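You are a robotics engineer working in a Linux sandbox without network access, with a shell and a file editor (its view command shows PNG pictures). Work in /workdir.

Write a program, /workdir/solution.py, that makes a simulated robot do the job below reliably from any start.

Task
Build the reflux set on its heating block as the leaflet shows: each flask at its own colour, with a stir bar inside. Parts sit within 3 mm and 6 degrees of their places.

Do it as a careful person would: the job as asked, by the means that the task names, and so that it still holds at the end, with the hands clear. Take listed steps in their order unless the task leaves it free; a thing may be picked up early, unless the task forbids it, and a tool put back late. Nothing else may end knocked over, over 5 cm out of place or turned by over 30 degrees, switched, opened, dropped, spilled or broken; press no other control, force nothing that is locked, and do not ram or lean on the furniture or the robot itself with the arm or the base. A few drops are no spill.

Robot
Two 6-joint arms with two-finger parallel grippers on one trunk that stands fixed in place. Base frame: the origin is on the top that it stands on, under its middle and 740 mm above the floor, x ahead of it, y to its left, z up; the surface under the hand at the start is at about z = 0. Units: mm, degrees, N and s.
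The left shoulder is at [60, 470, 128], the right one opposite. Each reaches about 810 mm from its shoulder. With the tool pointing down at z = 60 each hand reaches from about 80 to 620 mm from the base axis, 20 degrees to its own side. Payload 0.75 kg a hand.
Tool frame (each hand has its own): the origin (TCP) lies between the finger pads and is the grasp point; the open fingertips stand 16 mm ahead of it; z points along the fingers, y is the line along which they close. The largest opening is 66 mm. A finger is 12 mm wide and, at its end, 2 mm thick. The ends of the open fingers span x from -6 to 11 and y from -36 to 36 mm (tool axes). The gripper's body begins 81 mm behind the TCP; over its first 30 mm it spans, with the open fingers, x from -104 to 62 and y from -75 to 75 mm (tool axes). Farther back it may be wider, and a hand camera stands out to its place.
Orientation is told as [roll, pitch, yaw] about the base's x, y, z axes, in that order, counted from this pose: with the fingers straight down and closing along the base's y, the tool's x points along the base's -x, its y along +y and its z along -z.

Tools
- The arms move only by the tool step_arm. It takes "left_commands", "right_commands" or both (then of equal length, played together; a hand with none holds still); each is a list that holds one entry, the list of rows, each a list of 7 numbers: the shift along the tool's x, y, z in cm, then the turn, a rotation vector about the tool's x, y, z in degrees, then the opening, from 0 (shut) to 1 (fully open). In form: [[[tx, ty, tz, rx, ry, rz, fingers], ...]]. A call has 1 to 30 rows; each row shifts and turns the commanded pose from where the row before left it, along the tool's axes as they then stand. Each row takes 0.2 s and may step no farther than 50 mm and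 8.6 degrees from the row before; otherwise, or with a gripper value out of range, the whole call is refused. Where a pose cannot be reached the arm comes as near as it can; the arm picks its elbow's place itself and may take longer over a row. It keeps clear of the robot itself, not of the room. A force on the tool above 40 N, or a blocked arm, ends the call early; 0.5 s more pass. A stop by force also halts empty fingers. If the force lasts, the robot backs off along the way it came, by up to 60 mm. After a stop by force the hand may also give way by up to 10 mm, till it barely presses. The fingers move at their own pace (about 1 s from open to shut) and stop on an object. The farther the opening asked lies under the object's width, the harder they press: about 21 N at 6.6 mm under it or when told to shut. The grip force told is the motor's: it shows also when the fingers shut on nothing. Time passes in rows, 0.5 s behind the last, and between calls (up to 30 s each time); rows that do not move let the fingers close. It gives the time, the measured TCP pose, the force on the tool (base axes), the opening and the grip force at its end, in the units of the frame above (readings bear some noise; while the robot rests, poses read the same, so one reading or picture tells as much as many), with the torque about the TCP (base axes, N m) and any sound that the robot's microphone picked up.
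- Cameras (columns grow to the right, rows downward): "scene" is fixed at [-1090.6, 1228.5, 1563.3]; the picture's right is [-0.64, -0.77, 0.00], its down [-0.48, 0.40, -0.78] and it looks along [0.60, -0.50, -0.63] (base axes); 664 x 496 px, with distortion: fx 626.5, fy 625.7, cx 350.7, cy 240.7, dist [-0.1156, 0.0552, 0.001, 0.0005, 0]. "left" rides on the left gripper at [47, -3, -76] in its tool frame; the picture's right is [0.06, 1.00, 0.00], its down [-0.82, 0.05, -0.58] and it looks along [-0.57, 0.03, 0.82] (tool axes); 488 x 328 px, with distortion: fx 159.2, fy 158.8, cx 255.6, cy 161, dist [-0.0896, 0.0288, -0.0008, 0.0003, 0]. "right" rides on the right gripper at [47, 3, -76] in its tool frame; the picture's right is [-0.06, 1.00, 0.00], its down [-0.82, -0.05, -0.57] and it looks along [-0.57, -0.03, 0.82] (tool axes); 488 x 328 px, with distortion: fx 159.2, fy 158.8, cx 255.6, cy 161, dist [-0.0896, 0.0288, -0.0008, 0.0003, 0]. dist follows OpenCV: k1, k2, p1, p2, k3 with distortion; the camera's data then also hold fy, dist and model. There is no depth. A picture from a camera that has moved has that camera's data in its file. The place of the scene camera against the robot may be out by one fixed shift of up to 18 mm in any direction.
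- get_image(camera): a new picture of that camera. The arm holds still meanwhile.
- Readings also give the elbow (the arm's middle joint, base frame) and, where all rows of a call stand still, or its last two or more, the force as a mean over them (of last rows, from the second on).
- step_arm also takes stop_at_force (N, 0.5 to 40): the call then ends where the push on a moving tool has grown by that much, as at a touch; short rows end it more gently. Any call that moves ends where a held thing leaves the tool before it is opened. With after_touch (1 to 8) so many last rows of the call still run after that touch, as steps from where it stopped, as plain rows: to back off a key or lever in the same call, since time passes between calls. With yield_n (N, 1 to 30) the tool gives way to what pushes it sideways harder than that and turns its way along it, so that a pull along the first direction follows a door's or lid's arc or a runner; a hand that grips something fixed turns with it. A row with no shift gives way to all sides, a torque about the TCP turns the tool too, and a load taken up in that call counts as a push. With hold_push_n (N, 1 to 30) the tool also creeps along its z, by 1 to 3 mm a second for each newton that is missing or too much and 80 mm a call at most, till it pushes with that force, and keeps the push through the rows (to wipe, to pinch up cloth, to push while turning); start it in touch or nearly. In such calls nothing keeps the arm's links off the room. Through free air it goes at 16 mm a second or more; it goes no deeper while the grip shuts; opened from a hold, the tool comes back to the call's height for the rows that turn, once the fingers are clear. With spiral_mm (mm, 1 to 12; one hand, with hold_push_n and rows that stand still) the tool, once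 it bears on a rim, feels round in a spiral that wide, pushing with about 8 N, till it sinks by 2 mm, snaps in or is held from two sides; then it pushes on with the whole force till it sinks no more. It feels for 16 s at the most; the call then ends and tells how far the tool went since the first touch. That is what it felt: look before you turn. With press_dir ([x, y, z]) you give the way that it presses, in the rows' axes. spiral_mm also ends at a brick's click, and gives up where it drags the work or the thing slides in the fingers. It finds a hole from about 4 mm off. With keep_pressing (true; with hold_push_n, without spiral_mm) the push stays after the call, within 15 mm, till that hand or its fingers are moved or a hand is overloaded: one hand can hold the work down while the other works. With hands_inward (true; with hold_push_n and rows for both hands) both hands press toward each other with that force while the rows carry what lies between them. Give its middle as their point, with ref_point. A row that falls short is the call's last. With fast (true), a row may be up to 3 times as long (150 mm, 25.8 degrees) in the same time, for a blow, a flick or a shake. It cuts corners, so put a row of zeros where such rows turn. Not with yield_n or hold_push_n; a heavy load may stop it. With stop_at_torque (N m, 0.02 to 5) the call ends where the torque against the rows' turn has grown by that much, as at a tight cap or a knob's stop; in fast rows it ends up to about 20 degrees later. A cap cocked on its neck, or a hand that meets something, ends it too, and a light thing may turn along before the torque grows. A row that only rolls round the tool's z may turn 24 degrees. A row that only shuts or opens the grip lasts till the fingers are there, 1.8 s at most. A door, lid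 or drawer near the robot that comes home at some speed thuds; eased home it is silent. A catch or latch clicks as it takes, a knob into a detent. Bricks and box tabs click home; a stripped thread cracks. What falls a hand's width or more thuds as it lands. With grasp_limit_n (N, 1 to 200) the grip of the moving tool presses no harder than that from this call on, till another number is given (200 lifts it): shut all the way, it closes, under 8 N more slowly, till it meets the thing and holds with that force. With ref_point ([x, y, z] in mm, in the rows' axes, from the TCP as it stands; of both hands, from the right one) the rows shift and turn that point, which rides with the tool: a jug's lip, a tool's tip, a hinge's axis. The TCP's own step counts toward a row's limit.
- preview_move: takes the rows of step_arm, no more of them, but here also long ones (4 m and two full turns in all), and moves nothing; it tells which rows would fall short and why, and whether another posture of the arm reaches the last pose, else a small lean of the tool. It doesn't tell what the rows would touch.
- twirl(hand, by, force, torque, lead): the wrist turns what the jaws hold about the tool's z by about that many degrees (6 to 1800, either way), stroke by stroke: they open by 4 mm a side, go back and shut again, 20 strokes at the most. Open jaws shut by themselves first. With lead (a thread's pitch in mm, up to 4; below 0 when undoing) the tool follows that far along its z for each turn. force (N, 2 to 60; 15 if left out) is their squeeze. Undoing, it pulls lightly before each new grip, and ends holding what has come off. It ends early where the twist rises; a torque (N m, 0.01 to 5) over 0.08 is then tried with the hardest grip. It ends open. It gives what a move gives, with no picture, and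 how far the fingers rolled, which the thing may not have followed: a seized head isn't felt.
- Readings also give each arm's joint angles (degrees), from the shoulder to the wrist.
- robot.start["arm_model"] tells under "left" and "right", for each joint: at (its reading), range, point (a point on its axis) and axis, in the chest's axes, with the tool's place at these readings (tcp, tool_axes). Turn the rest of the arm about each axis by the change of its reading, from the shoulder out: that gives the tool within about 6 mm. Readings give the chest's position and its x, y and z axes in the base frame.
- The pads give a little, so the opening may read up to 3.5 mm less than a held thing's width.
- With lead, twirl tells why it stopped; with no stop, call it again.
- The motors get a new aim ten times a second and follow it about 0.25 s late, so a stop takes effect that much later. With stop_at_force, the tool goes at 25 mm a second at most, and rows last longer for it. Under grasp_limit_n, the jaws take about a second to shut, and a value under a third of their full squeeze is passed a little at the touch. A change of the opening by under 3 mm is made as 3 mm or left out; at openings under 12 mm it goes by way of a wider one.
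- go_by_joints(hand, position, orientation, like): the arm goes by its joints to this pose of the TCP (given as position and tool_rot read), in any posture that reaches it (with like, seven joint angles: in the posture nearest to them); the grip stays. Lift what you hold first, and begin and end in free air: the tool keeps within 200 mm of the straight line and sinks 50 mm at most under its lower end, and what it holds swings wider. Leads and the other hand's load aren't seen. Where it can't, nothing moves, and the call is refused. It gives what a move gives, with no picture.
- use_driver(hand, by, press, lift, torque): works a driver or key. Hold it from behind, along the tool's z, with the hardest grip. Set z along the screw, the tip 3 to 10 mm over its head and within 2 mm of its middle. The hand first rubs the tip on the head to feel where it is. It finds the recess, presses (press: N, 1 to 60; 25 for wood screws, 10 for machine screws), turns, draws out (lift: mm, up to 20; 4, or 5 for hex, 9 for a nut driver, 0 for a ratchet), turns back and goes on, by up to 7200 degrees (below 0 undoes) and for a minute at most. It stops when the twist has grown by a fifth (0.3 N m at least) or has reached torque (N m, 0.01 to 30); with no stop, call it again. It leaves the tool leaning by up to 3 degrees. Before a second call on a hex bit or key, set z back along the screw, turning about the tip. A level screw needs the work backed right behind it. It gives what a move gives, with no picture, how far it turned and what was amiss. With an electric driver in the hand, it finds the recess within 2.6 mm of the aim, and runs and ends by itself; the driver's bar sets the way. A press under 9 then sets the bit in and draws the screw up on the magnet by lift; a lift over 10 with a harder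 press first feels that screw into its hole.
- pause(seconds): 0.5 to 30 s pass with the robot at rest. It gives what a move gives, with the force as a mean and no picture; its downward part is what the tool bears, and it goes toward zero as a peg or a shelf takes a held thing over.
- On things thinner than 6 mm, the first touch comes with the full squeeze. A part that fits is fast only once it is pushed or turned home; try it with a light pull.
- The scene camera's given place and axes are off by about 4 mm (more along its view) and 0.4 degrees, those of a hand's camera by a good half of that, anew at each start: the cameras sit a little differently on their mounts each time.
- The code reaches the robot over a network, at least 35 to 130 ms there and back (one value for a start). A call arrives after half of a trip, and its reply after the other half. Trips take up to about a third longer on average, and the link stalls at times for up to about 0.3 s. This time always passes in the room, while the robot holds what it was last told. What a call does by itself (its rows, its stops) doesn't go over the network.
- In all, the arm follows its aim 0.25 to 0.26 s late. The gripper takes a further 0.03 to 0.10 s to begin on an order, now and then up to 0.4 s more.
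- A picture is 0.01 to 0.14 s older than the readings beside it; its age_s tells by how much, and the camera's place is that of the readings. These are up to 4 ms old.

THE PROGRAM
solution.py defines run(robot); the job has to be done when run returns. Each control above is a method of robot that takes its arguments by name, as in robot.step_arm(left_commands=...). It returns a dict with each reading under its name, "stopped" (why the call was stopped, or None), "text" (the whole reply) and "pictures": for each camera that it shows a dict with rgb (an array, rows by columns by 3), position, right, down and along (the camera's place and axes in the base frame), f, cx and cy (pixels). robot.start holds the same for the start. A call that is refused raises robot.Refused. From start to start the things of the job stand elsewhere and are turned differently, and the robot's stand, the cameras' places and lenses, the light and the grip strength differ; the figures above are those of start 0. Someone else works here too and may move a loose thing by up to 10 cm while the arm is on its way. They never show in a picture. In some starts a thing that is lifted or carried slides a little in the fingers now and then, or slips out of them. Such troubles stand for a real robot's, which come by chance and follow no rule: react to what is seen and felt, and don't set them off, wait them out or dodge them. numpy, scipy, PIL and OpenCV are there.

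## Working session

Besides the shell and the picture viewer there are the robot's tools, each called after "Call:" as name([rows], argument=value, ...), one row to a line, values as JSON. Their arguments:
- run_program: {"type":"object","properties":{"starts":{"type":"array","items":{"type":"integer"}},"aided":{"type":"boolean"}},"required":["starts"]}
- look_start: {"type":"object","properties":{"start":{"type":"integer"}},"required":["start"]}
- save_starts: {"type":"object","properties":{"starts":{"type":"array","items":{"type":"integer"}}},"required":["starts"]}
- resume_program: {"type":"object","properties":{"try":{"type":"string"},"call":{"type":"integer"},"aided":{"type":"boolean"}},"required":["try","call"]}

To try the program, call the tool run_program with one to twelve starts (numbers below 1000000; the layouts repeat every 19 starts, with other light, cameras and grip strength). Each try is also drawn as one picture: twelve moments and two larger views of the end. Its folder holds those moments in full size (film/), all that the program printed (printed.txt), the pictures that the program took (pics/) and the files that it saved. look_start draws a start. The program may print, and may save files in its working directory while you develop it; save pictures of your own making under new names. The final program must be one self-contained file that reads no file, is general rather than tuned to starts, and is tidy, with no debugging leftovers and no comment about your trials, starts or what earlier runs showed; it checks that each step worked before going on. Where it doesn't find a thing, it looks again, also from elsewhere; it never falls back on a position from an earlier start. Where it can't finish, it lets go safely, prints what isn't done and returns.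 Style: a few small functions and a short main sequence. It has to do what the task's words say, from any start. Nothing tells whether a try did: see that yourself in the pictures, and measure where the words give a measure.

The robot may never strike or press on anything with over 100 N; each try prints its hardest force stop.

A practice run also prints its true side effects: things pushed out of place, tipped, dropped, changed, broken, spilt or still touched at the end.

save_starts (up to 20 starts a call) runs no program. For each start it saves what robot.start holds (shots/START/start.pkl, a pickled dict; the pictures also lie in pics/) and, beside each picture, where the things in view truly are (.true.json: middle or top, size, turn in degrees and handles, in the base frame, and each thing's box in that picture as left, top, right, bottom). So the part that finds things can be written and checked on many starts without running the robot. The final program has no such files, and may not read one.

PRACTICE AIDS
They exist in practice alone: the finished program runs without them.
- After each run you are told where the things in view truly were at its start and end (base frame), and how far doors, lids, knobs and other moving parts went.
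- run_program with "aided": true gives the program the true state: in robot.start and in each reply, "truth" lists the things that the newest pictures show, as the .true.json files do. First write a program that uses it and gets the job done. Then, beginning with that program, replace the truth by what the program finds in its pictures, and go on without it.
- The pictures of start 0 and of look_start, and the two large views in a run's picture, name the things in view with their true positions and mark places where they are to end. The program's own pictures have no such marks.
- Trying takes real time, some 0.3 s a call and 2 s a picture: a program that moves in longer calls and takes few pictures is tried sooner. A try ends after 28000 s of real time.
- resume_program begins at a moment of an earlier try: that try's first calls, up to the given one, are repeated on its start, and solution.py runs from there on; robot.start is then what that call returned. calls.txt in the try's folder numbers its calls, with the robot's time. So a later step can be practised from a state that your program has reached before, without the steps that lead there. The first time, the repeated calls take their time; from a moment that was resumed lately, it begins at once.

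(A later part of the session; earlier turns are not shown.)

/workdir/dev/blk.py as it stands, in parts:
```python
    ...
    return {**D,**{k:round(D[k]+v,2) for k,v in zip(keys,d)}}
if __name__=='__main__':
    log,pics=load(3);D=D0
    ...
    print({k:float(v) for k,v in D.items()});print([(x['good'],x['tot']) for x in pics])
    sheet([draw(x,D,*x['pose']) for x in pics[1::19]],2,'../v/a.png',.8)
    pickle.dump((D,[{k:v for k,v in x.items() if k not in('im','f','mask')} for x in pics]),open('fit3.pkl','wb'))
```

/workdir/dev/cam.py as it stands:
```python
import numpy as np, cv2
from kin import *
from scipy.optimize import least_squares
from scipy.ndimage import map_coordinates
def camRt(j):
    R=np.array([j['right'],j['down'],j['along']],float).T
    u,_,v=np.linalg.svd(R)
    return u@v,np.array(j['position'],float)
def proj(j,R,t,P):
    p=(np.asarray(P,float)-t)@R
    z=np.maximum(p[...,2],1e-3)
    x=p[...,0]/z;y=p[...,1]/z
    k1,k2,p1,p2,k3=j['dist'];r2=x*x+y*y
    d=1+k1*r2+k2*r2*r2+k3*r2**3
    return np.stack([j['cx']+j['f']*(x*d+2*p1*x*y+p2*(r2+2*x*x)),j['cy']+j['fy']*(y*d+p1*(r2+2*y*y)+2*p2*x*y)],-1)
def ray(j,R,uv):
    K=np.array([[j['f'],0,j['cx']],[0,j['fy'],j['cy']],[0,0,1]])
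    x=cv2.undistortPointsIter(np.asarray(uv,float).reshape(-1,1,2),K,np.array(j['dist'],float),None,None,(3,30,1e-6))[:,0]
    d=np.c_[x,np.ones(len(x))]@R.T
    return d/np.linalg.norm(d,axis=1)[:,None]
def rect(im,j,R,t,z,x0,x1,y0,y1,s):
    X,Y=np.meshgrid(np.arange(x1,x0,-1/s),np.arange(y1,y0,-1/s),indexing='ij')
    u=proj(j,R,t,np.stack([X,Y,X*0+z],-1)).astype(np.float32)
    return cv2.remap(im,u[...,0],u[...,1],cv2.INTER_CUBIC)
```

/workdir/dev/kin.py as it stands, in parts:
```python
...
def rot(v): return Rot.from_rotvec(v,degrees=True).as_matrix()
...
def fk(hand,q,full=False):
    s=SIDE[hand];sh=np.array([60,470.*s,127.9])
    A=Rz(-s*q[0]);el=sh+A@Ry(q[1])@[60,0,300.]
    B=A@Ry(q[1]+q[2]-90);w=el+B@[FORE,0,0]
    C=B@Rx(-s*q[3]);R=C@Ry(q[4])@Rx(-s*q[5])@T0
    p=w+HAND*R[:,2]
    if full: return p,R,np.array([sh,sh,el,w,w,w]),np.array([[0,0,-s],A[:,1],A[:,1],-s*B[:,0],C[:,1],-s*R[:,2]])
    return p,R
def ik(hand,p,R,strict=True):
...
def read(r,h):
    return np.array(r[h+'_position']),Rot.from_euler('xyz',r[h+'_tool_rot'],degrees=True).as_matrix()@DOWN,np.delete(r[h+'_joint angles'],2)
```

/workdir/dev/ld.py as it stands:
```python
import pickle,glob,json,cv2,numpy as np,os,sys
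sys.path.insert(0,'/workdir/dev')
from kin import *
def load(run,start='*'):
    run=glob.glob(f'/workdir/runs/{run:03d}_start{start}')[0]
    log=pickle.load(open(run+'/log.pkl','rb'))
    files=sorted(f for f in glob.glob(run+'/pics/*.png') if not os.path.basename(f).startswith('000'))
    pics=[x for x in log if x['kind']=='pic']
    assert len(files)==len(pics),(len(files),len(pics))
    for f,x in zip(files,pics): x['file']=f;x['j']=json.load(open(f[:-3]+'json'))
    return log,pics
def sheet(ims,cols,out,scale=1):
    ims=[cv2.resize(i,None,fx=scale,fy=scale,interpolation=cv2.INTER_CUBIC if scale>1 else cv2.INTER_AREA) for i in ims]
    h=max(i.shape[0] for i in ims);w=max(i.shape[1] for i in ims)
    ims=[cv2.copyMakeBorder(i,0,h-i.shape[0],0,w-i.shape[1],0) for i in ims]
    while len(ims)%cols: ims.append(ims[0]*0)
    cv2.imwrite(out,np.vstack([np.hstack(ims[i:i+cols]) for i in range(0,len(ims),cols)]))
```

View /workdir/v/a.png

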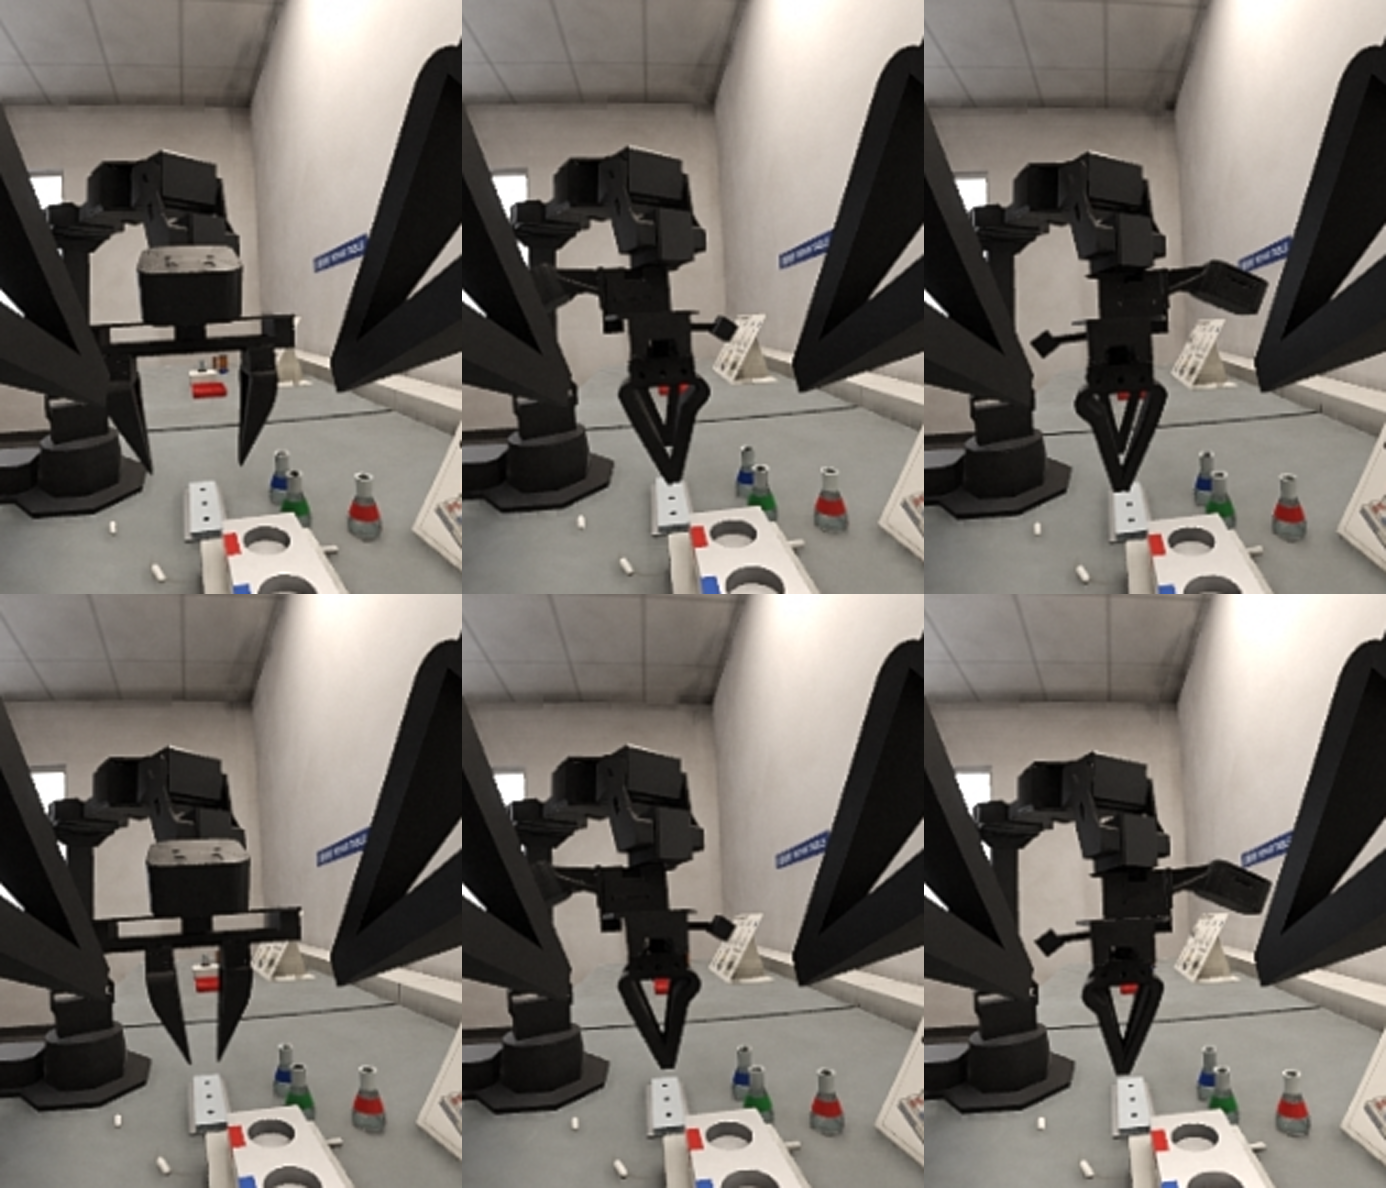

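View /workdir/v/b.png

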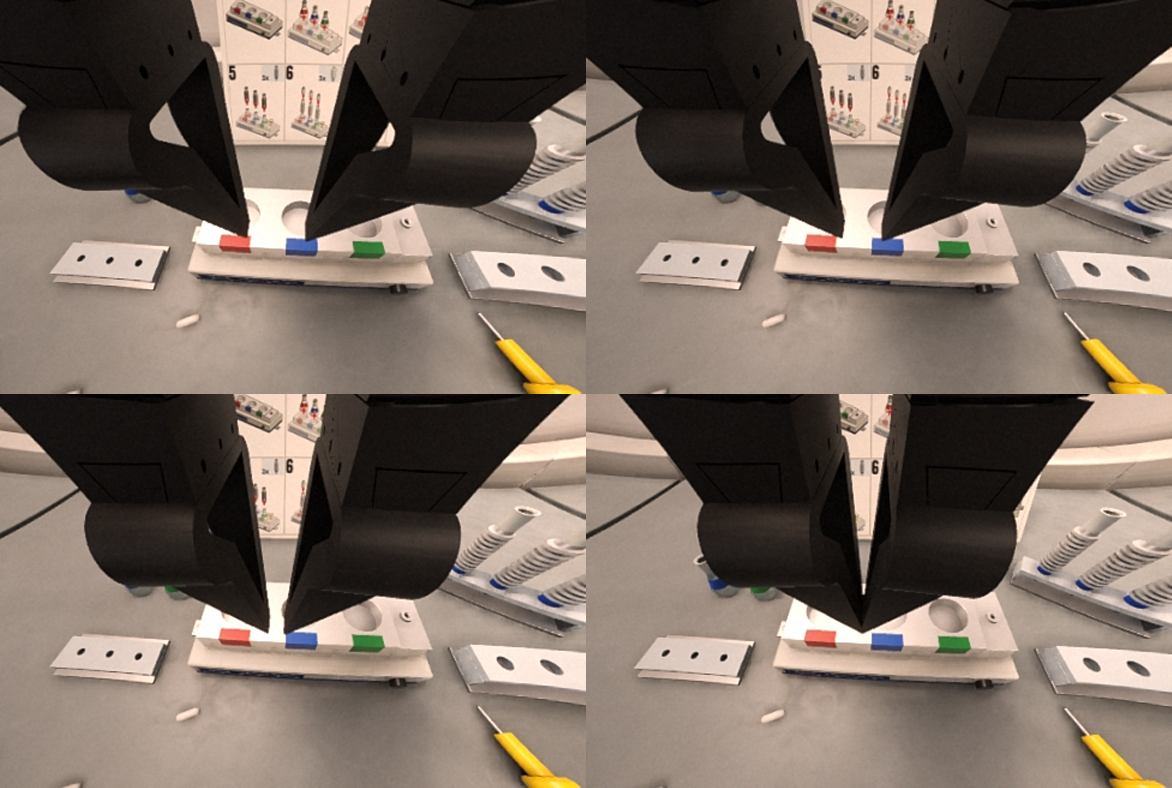

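```bash
cd /workdir/dev; python3 - <<'E'
from ld import *
np.set_printoptions(precision=1,suppress=True,linewidth=170)
log,pics=load(7)
for i,x in enumerate(log):
    if x['kind']=='move' and x['r']['stopped']:
        for y in log[i-4:i+4]:
            if y['kind']=='move': print(y['cp'],ik('left',y['cp'],y['cR'],False),read(y['r'],'left')[0],read(y['r'],'left')[2],y['r']['left_wrist_force'],bool(y['r']['stopped']))
ims=[cv2.imread(x['file'])[::-1,::-1] for x in pics]
out=[]
for i in range(10,29):
    im=ims[i][90:328,130:340].copy();cv2.putText(im,str(i),(5,20),0,.5,(0,255,255),1);out.append(im)
sheet(out[:11],4,'../v/a.png',2)
sheet(out[11:],4,'../v/b.png',2)
E
```

```text
[322.5 352.8 206.8] [ 25.8 -13.  108.2  -2.5  85.4 -44.9] [301.1 357.5 167. ] [ 27.  -22.8 125.1  -3.   67.9 -43.8] [-6.1, 1.8, -3.1] False
[205.5 238.6 101.6] [ 59.5 -10.1 126.3  -2.6  64.5  -5.8] [207.3 234.9  59. ] [ 64.9  -9.7 136.6 -13.6  45.9   6.6] [1.3, -0.6, 4.2] False
[203.4 243.1 152.7] [ 59.5 -14.7 120.4  -2.4  75.   -6.4] [194.  249.1 100.1] [ 66.5 -17.3 134.3 -11.9  57.3   5.4] [-0.7, 0.7, -5.7] False
[217.2 230.5 154.4] [ 58.4 -11.4 116.8  -2.4  75.2  -7.5] [205.1 235.  108.1] [ 65.1 -15.2 130.8 -11.3  57.7   3.3] [-3.6, 5.1, -2.9] False
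[204.6 237.6  31.7] [ 59.5  -1.7 133.1  -2.6  49.4  -5.8] [215.2 228.2  23.3] [ 63.5  -3.1 138.2 -14.9  36.9   7.4] [-1.2, 2.6, 3.4] True
[191.8 248.9  41.8] [ 60.7  -5.9 135.5  -2.5  51.2  -4.8] [202.9 238.2  29.5] [ 65.   -6.5 140.5 -14.9  38.3   8.6] [4.4, -5.5, -2.0] False
[193.9 248.2  44.5] [ 60.4  -6.  135.   -2.5  51.8  -5.1] [201.9 239.6  30.5] [ 65.1  -6.9 140.6 -14.6  38.9   8.4] [1.0, -5.3, -3.1] False
```

View /workdir/v/a.png

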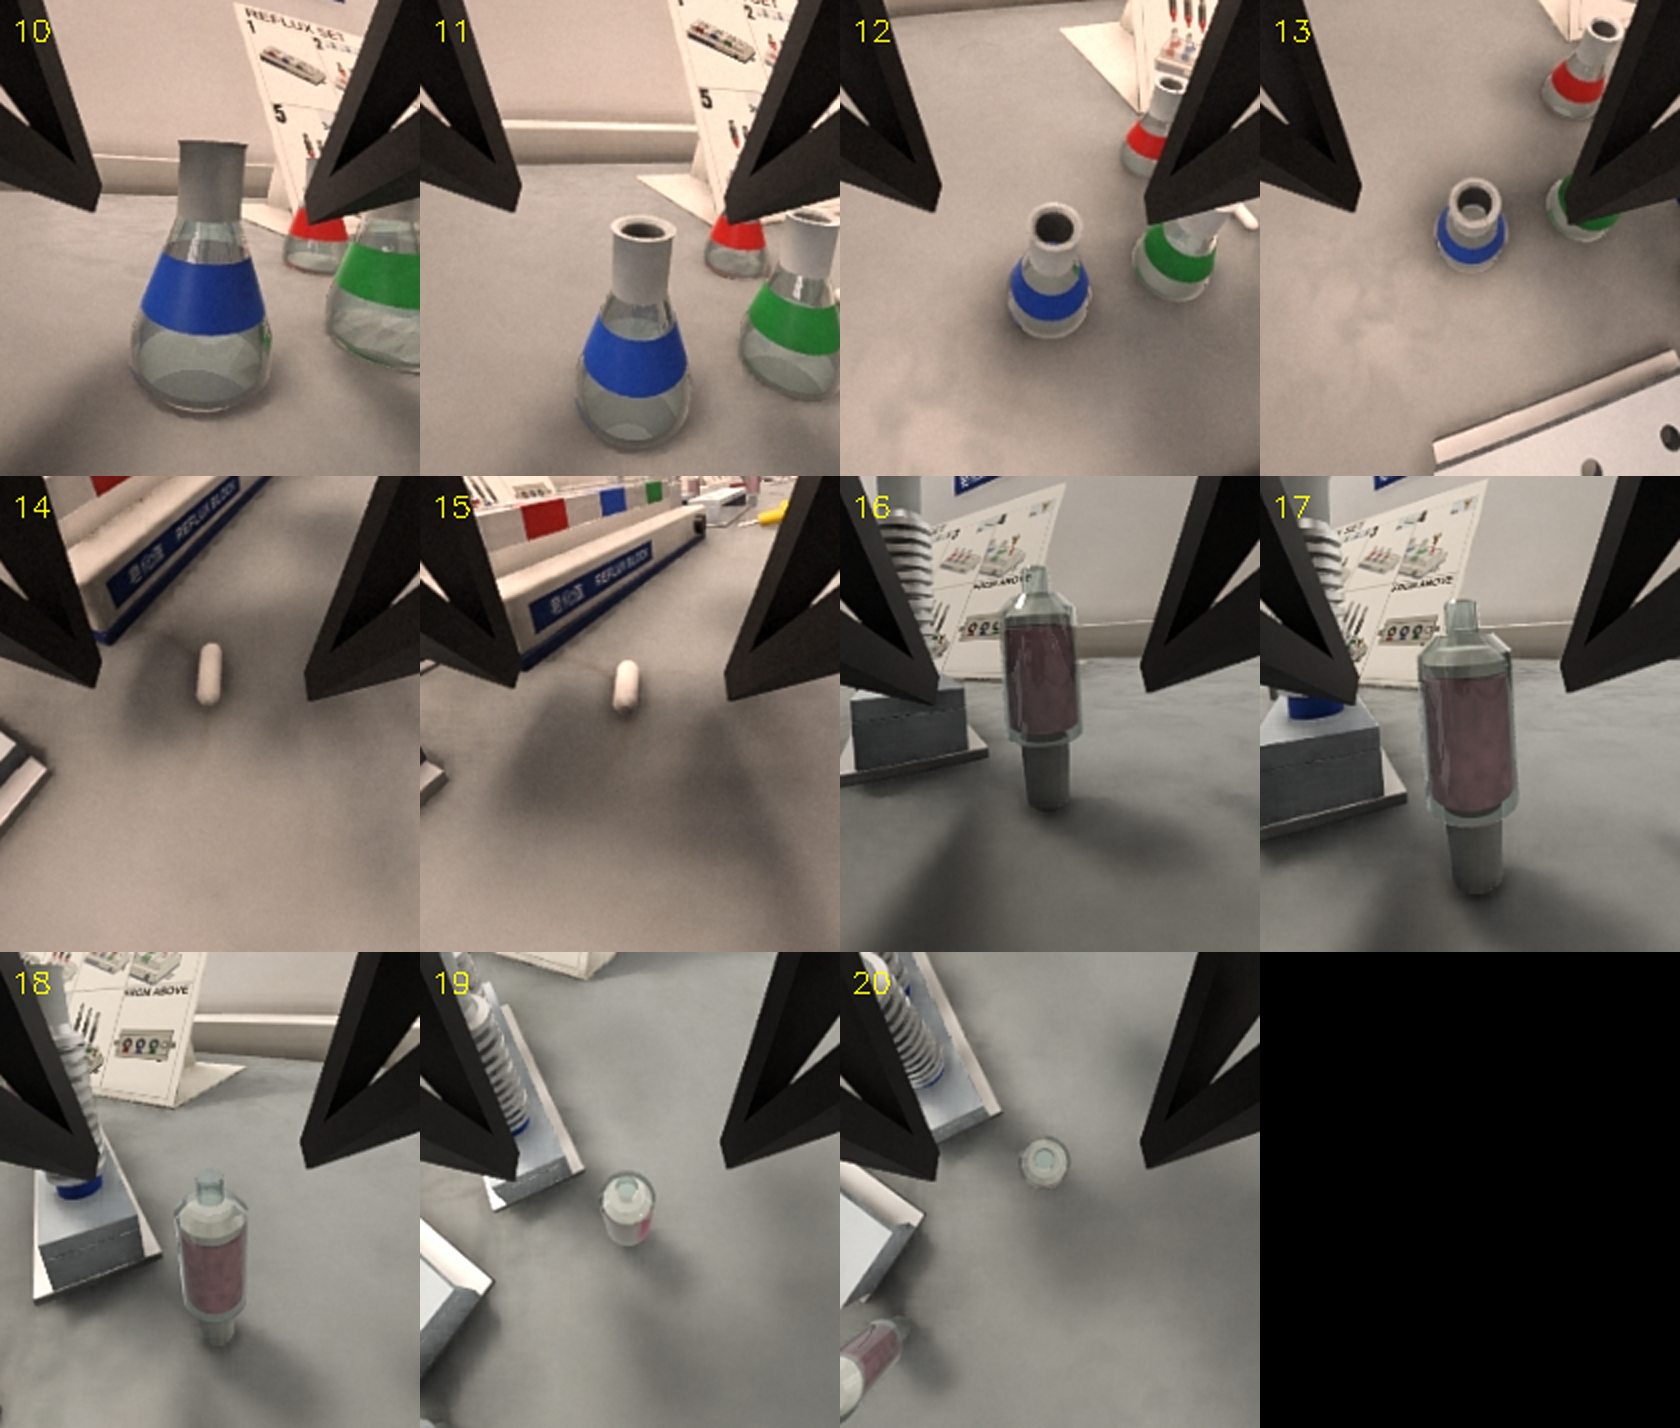

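View /workdir/v/b.png

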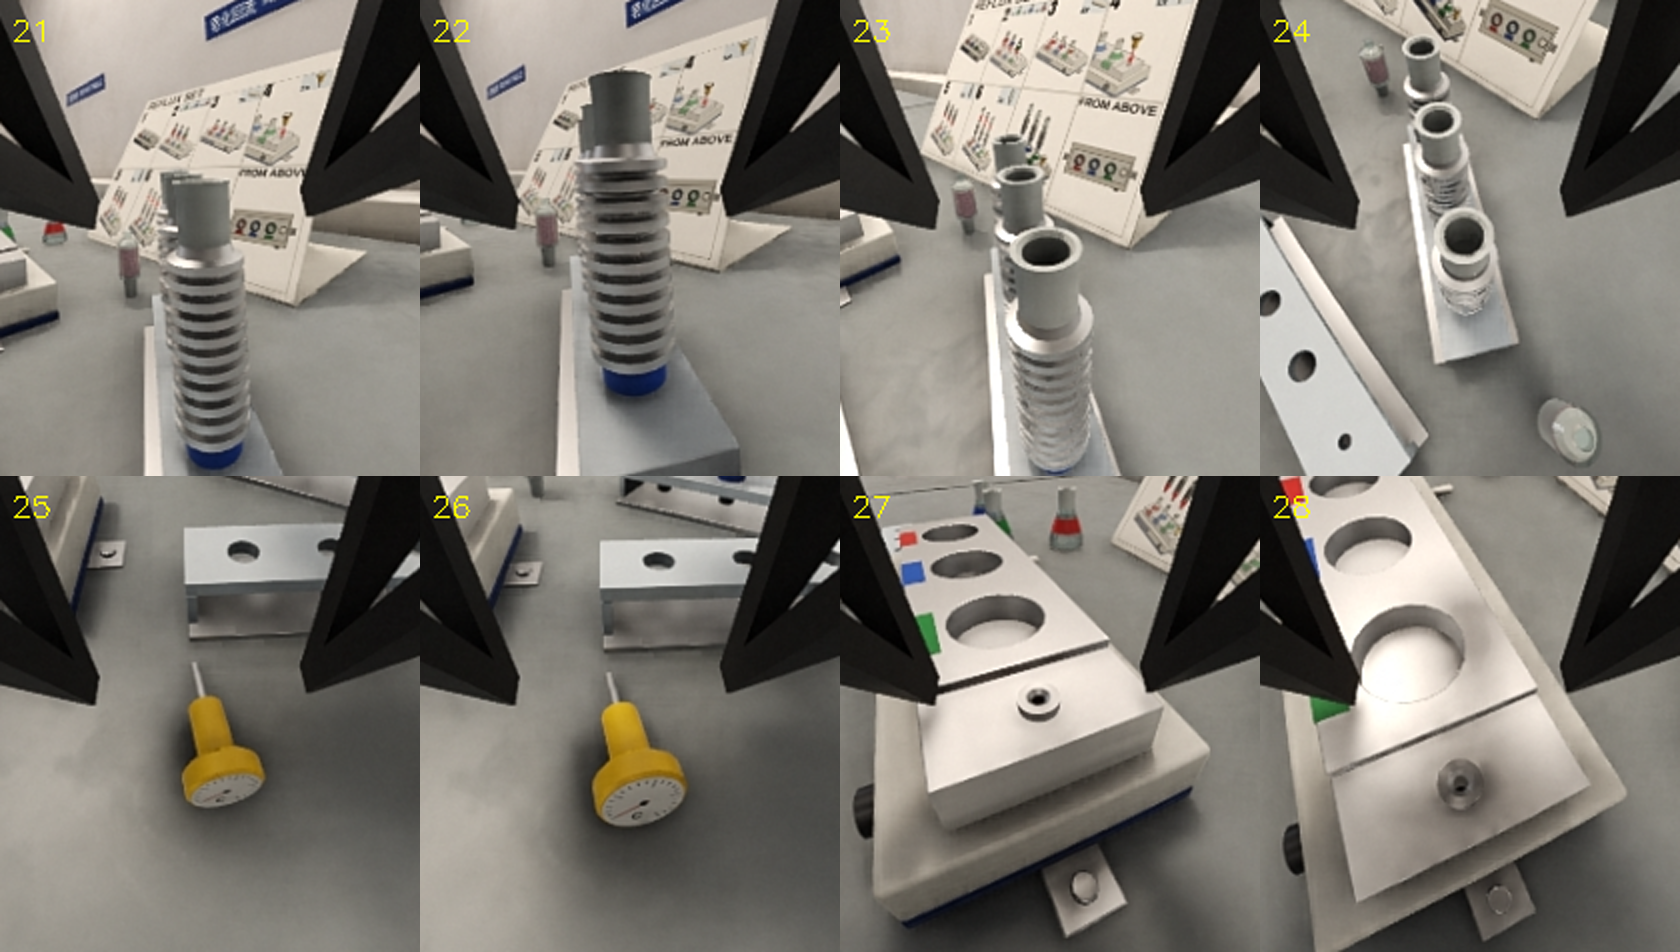

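```bash
cd /workdir/dev
cat > prof.py <<'E'
from ld import *
from cam import *
CAL={'left':([-0.26,0.54,-0.27,2.59,-1.02,0.08],[-0.03,-0.16,0.01],[0.74,-0.74,0.25]),'right':([0.19,0.41,-0.41,-2.08,1.95,1.57],[-0.16,-0.01,0.02],[-0.07,-1.01,-1.67])}
def truecam(x):
    h=x['cam'];o,w,m=CAL[h];p0,R0=fk(h,x['q']);p,R=fk(h,x['q']+o);Rc,tc=camRt(x['j'])
    return R@rot(w)@R0.T@Rc,p+R@(R0.T@(tc-p0)+m)
def plane(x,c,ax,r,z0,z1,s=7,up=None,step=10):
    R,t=truecam(x);c=np.array(c,float);ax=np.array(ax,float);e=np.cross(ax,c-t) if up is None else np.array(up);e/=np.linalg.norm(e)
    Z,A=np.meshgrid(np.arange(z1,z0,-1/s),np.arange(-r,r,1/s),indexing='ij')
    u=proj(x['j'],R,t,c+Z[...,None]*ax+A[...,None]*e).astype(np.float32)
    o=cv2.remap(cv2.imread(x['file']),u[...,0],u[...,1],cv2.INTER_CUBIC)
    o=np.clip(o*(150/o.mean())**.7,0,255).astype(np.uint8)
    for z in range(int(np.ceil(z0/step)*step),z1,step):
        y=int((z1-z)*s);o[y,::4]=(0,255,255);cv2.putText(o,str(z),(0,y),0,.4,(0,255,255))
    for a in range(-(r//step)*step,r,step): o[::4,int((a+r)*s)]=(0,255,255)
    return o
if __name__=='__main__':
    log,pics=load(7);Z=[0,0,1]
    a=np.radians(-85-90);ax=np.array([np.cos(a)*.974,np.sin(a)*.974,.225])
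    sheet([plane(pics[10],[375,370,0],Z,28,-10,80),plane(pics[16],[352,-327,0],Z,20,-10,80),plane(pics[22],[362,-244,0],Z,22,15,140),plane(pics[26],[198,-103,9],ax,22,-40,45)],4,'../v/a.png')
    x=pics[1];import expl
    ims=[]
    for i,up in[(2,[-1,0,0]),(0,[0,1,0]),(3,[0,1,0])]:
        x=pics[i];k=[j for j,y in enumerate(log) if y is x][0]
        p,R,q=read(log[k-1]['r'],'left');p,R=fk('left',q+CAL['left'][0])
        ims.append(plane(x,p,-R[:,2],110 if i==2 else 85,-25,215,2.8,up=R@up,step=20))
    sheet(ims,3,'../v/b.png')
E
python3 prof.py
```

```text
Traceback (most recent call last):
  File "/workdir/dev/prof.py", line 20, in <module>
    sheet([plane(pics[10],[375,370,0],Z,28,-10,80),plane(pics[16],[352,-327,0],Z,20,-10,80),plane(pics[22],[362,-244,0],Z,22,15,140),plane(pics[26],[198,-103,9],ax,22,-40,45)],4,'../v/a.png')
           ~~~~~^^^^^^^^^^^^^^^^^^^^^^^^^^^^^^^^^^
  File "/workdir/dev/prof.py", line 14, in plane
    y=int((z1-z)*s);o[y,::4]=(0,255,255);cv2.putText(o,str(z),(0,y),0,.4,(0,255,255))
                    ~^^^^^^^
IndexError: index 630 is out of bounds for axis 0 with size 630
```

View /workdir/v/a.png

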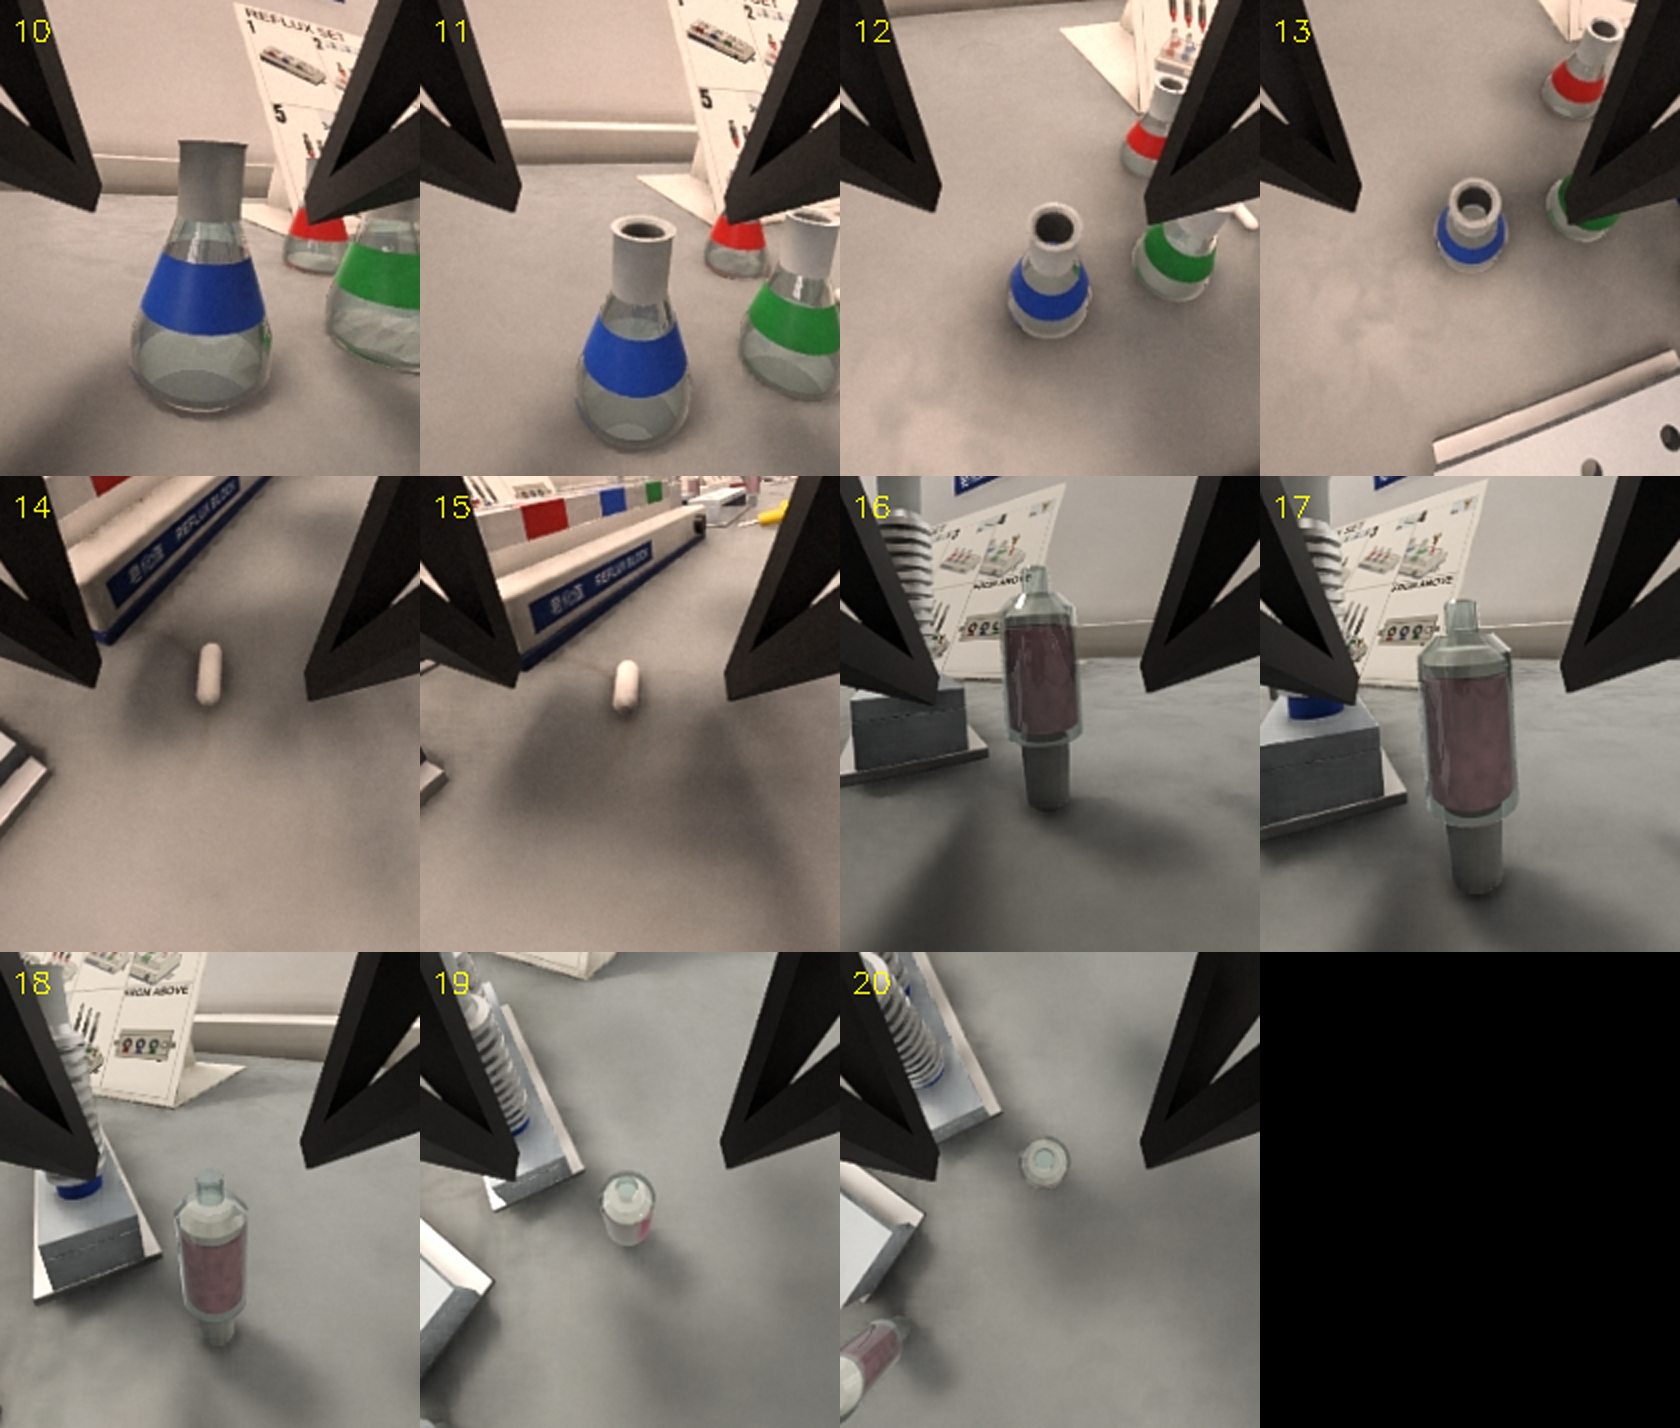

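View /workdir/v/b.png

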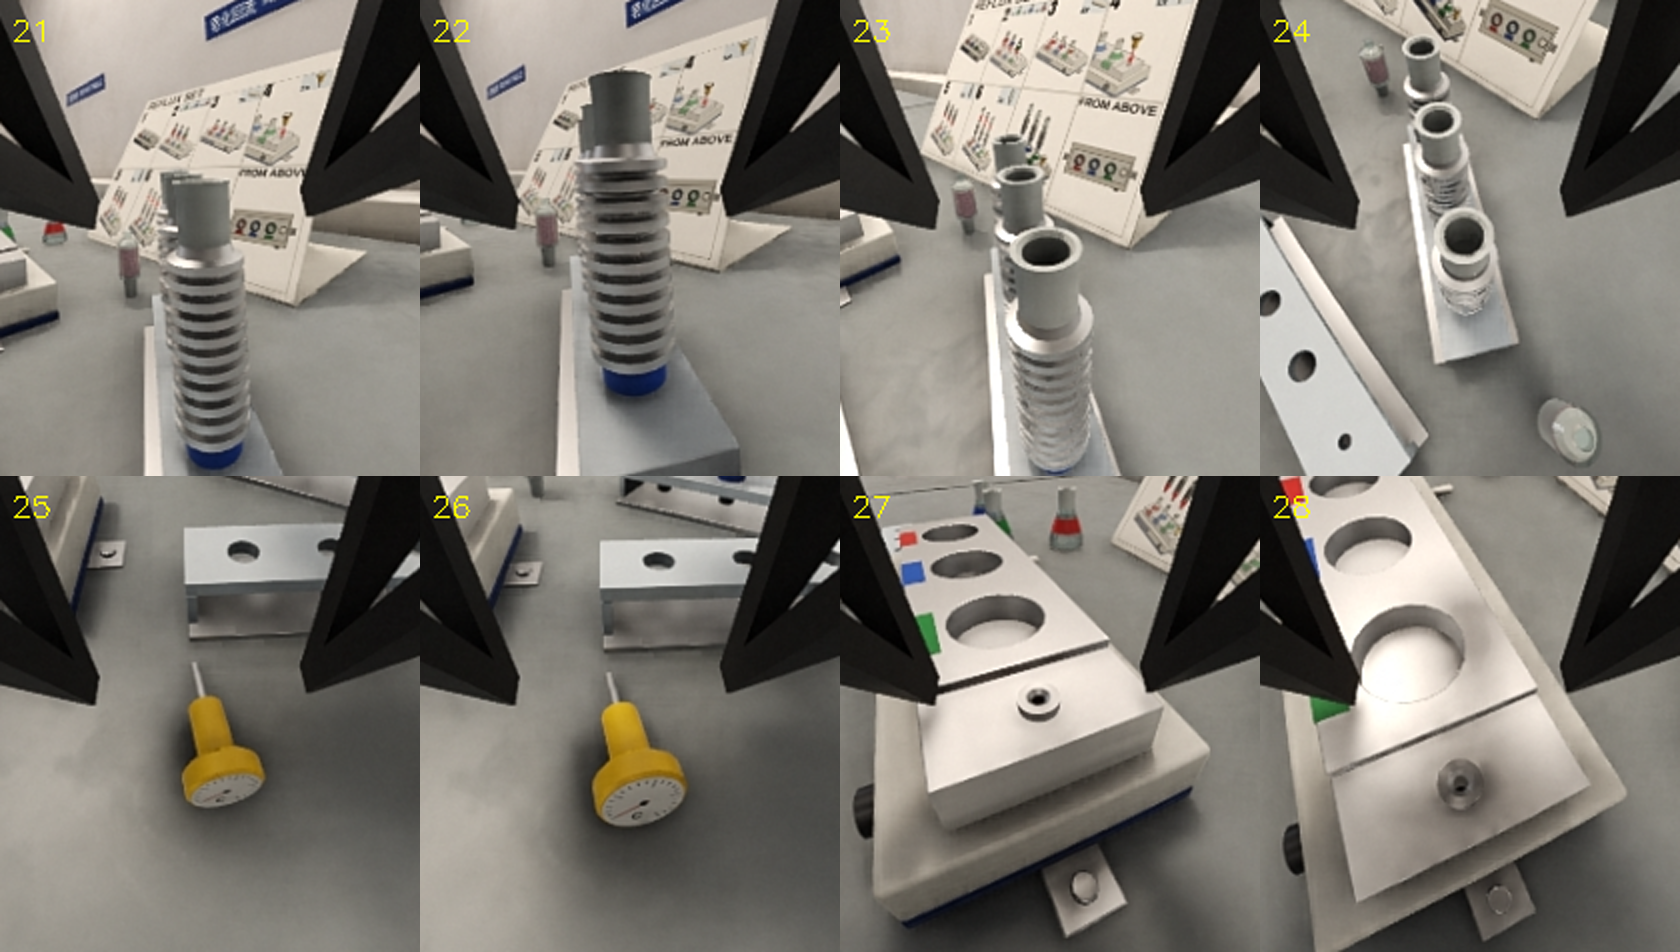

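```bash
cd /workdir/dev; rm -f ../v/*.png; sed -i 's/y=int((z1-z)\*s);/y=min(int((z1-z)*s),len(o)-1);/' prof.py; python3 prof.py
```

```text
(no output)
```

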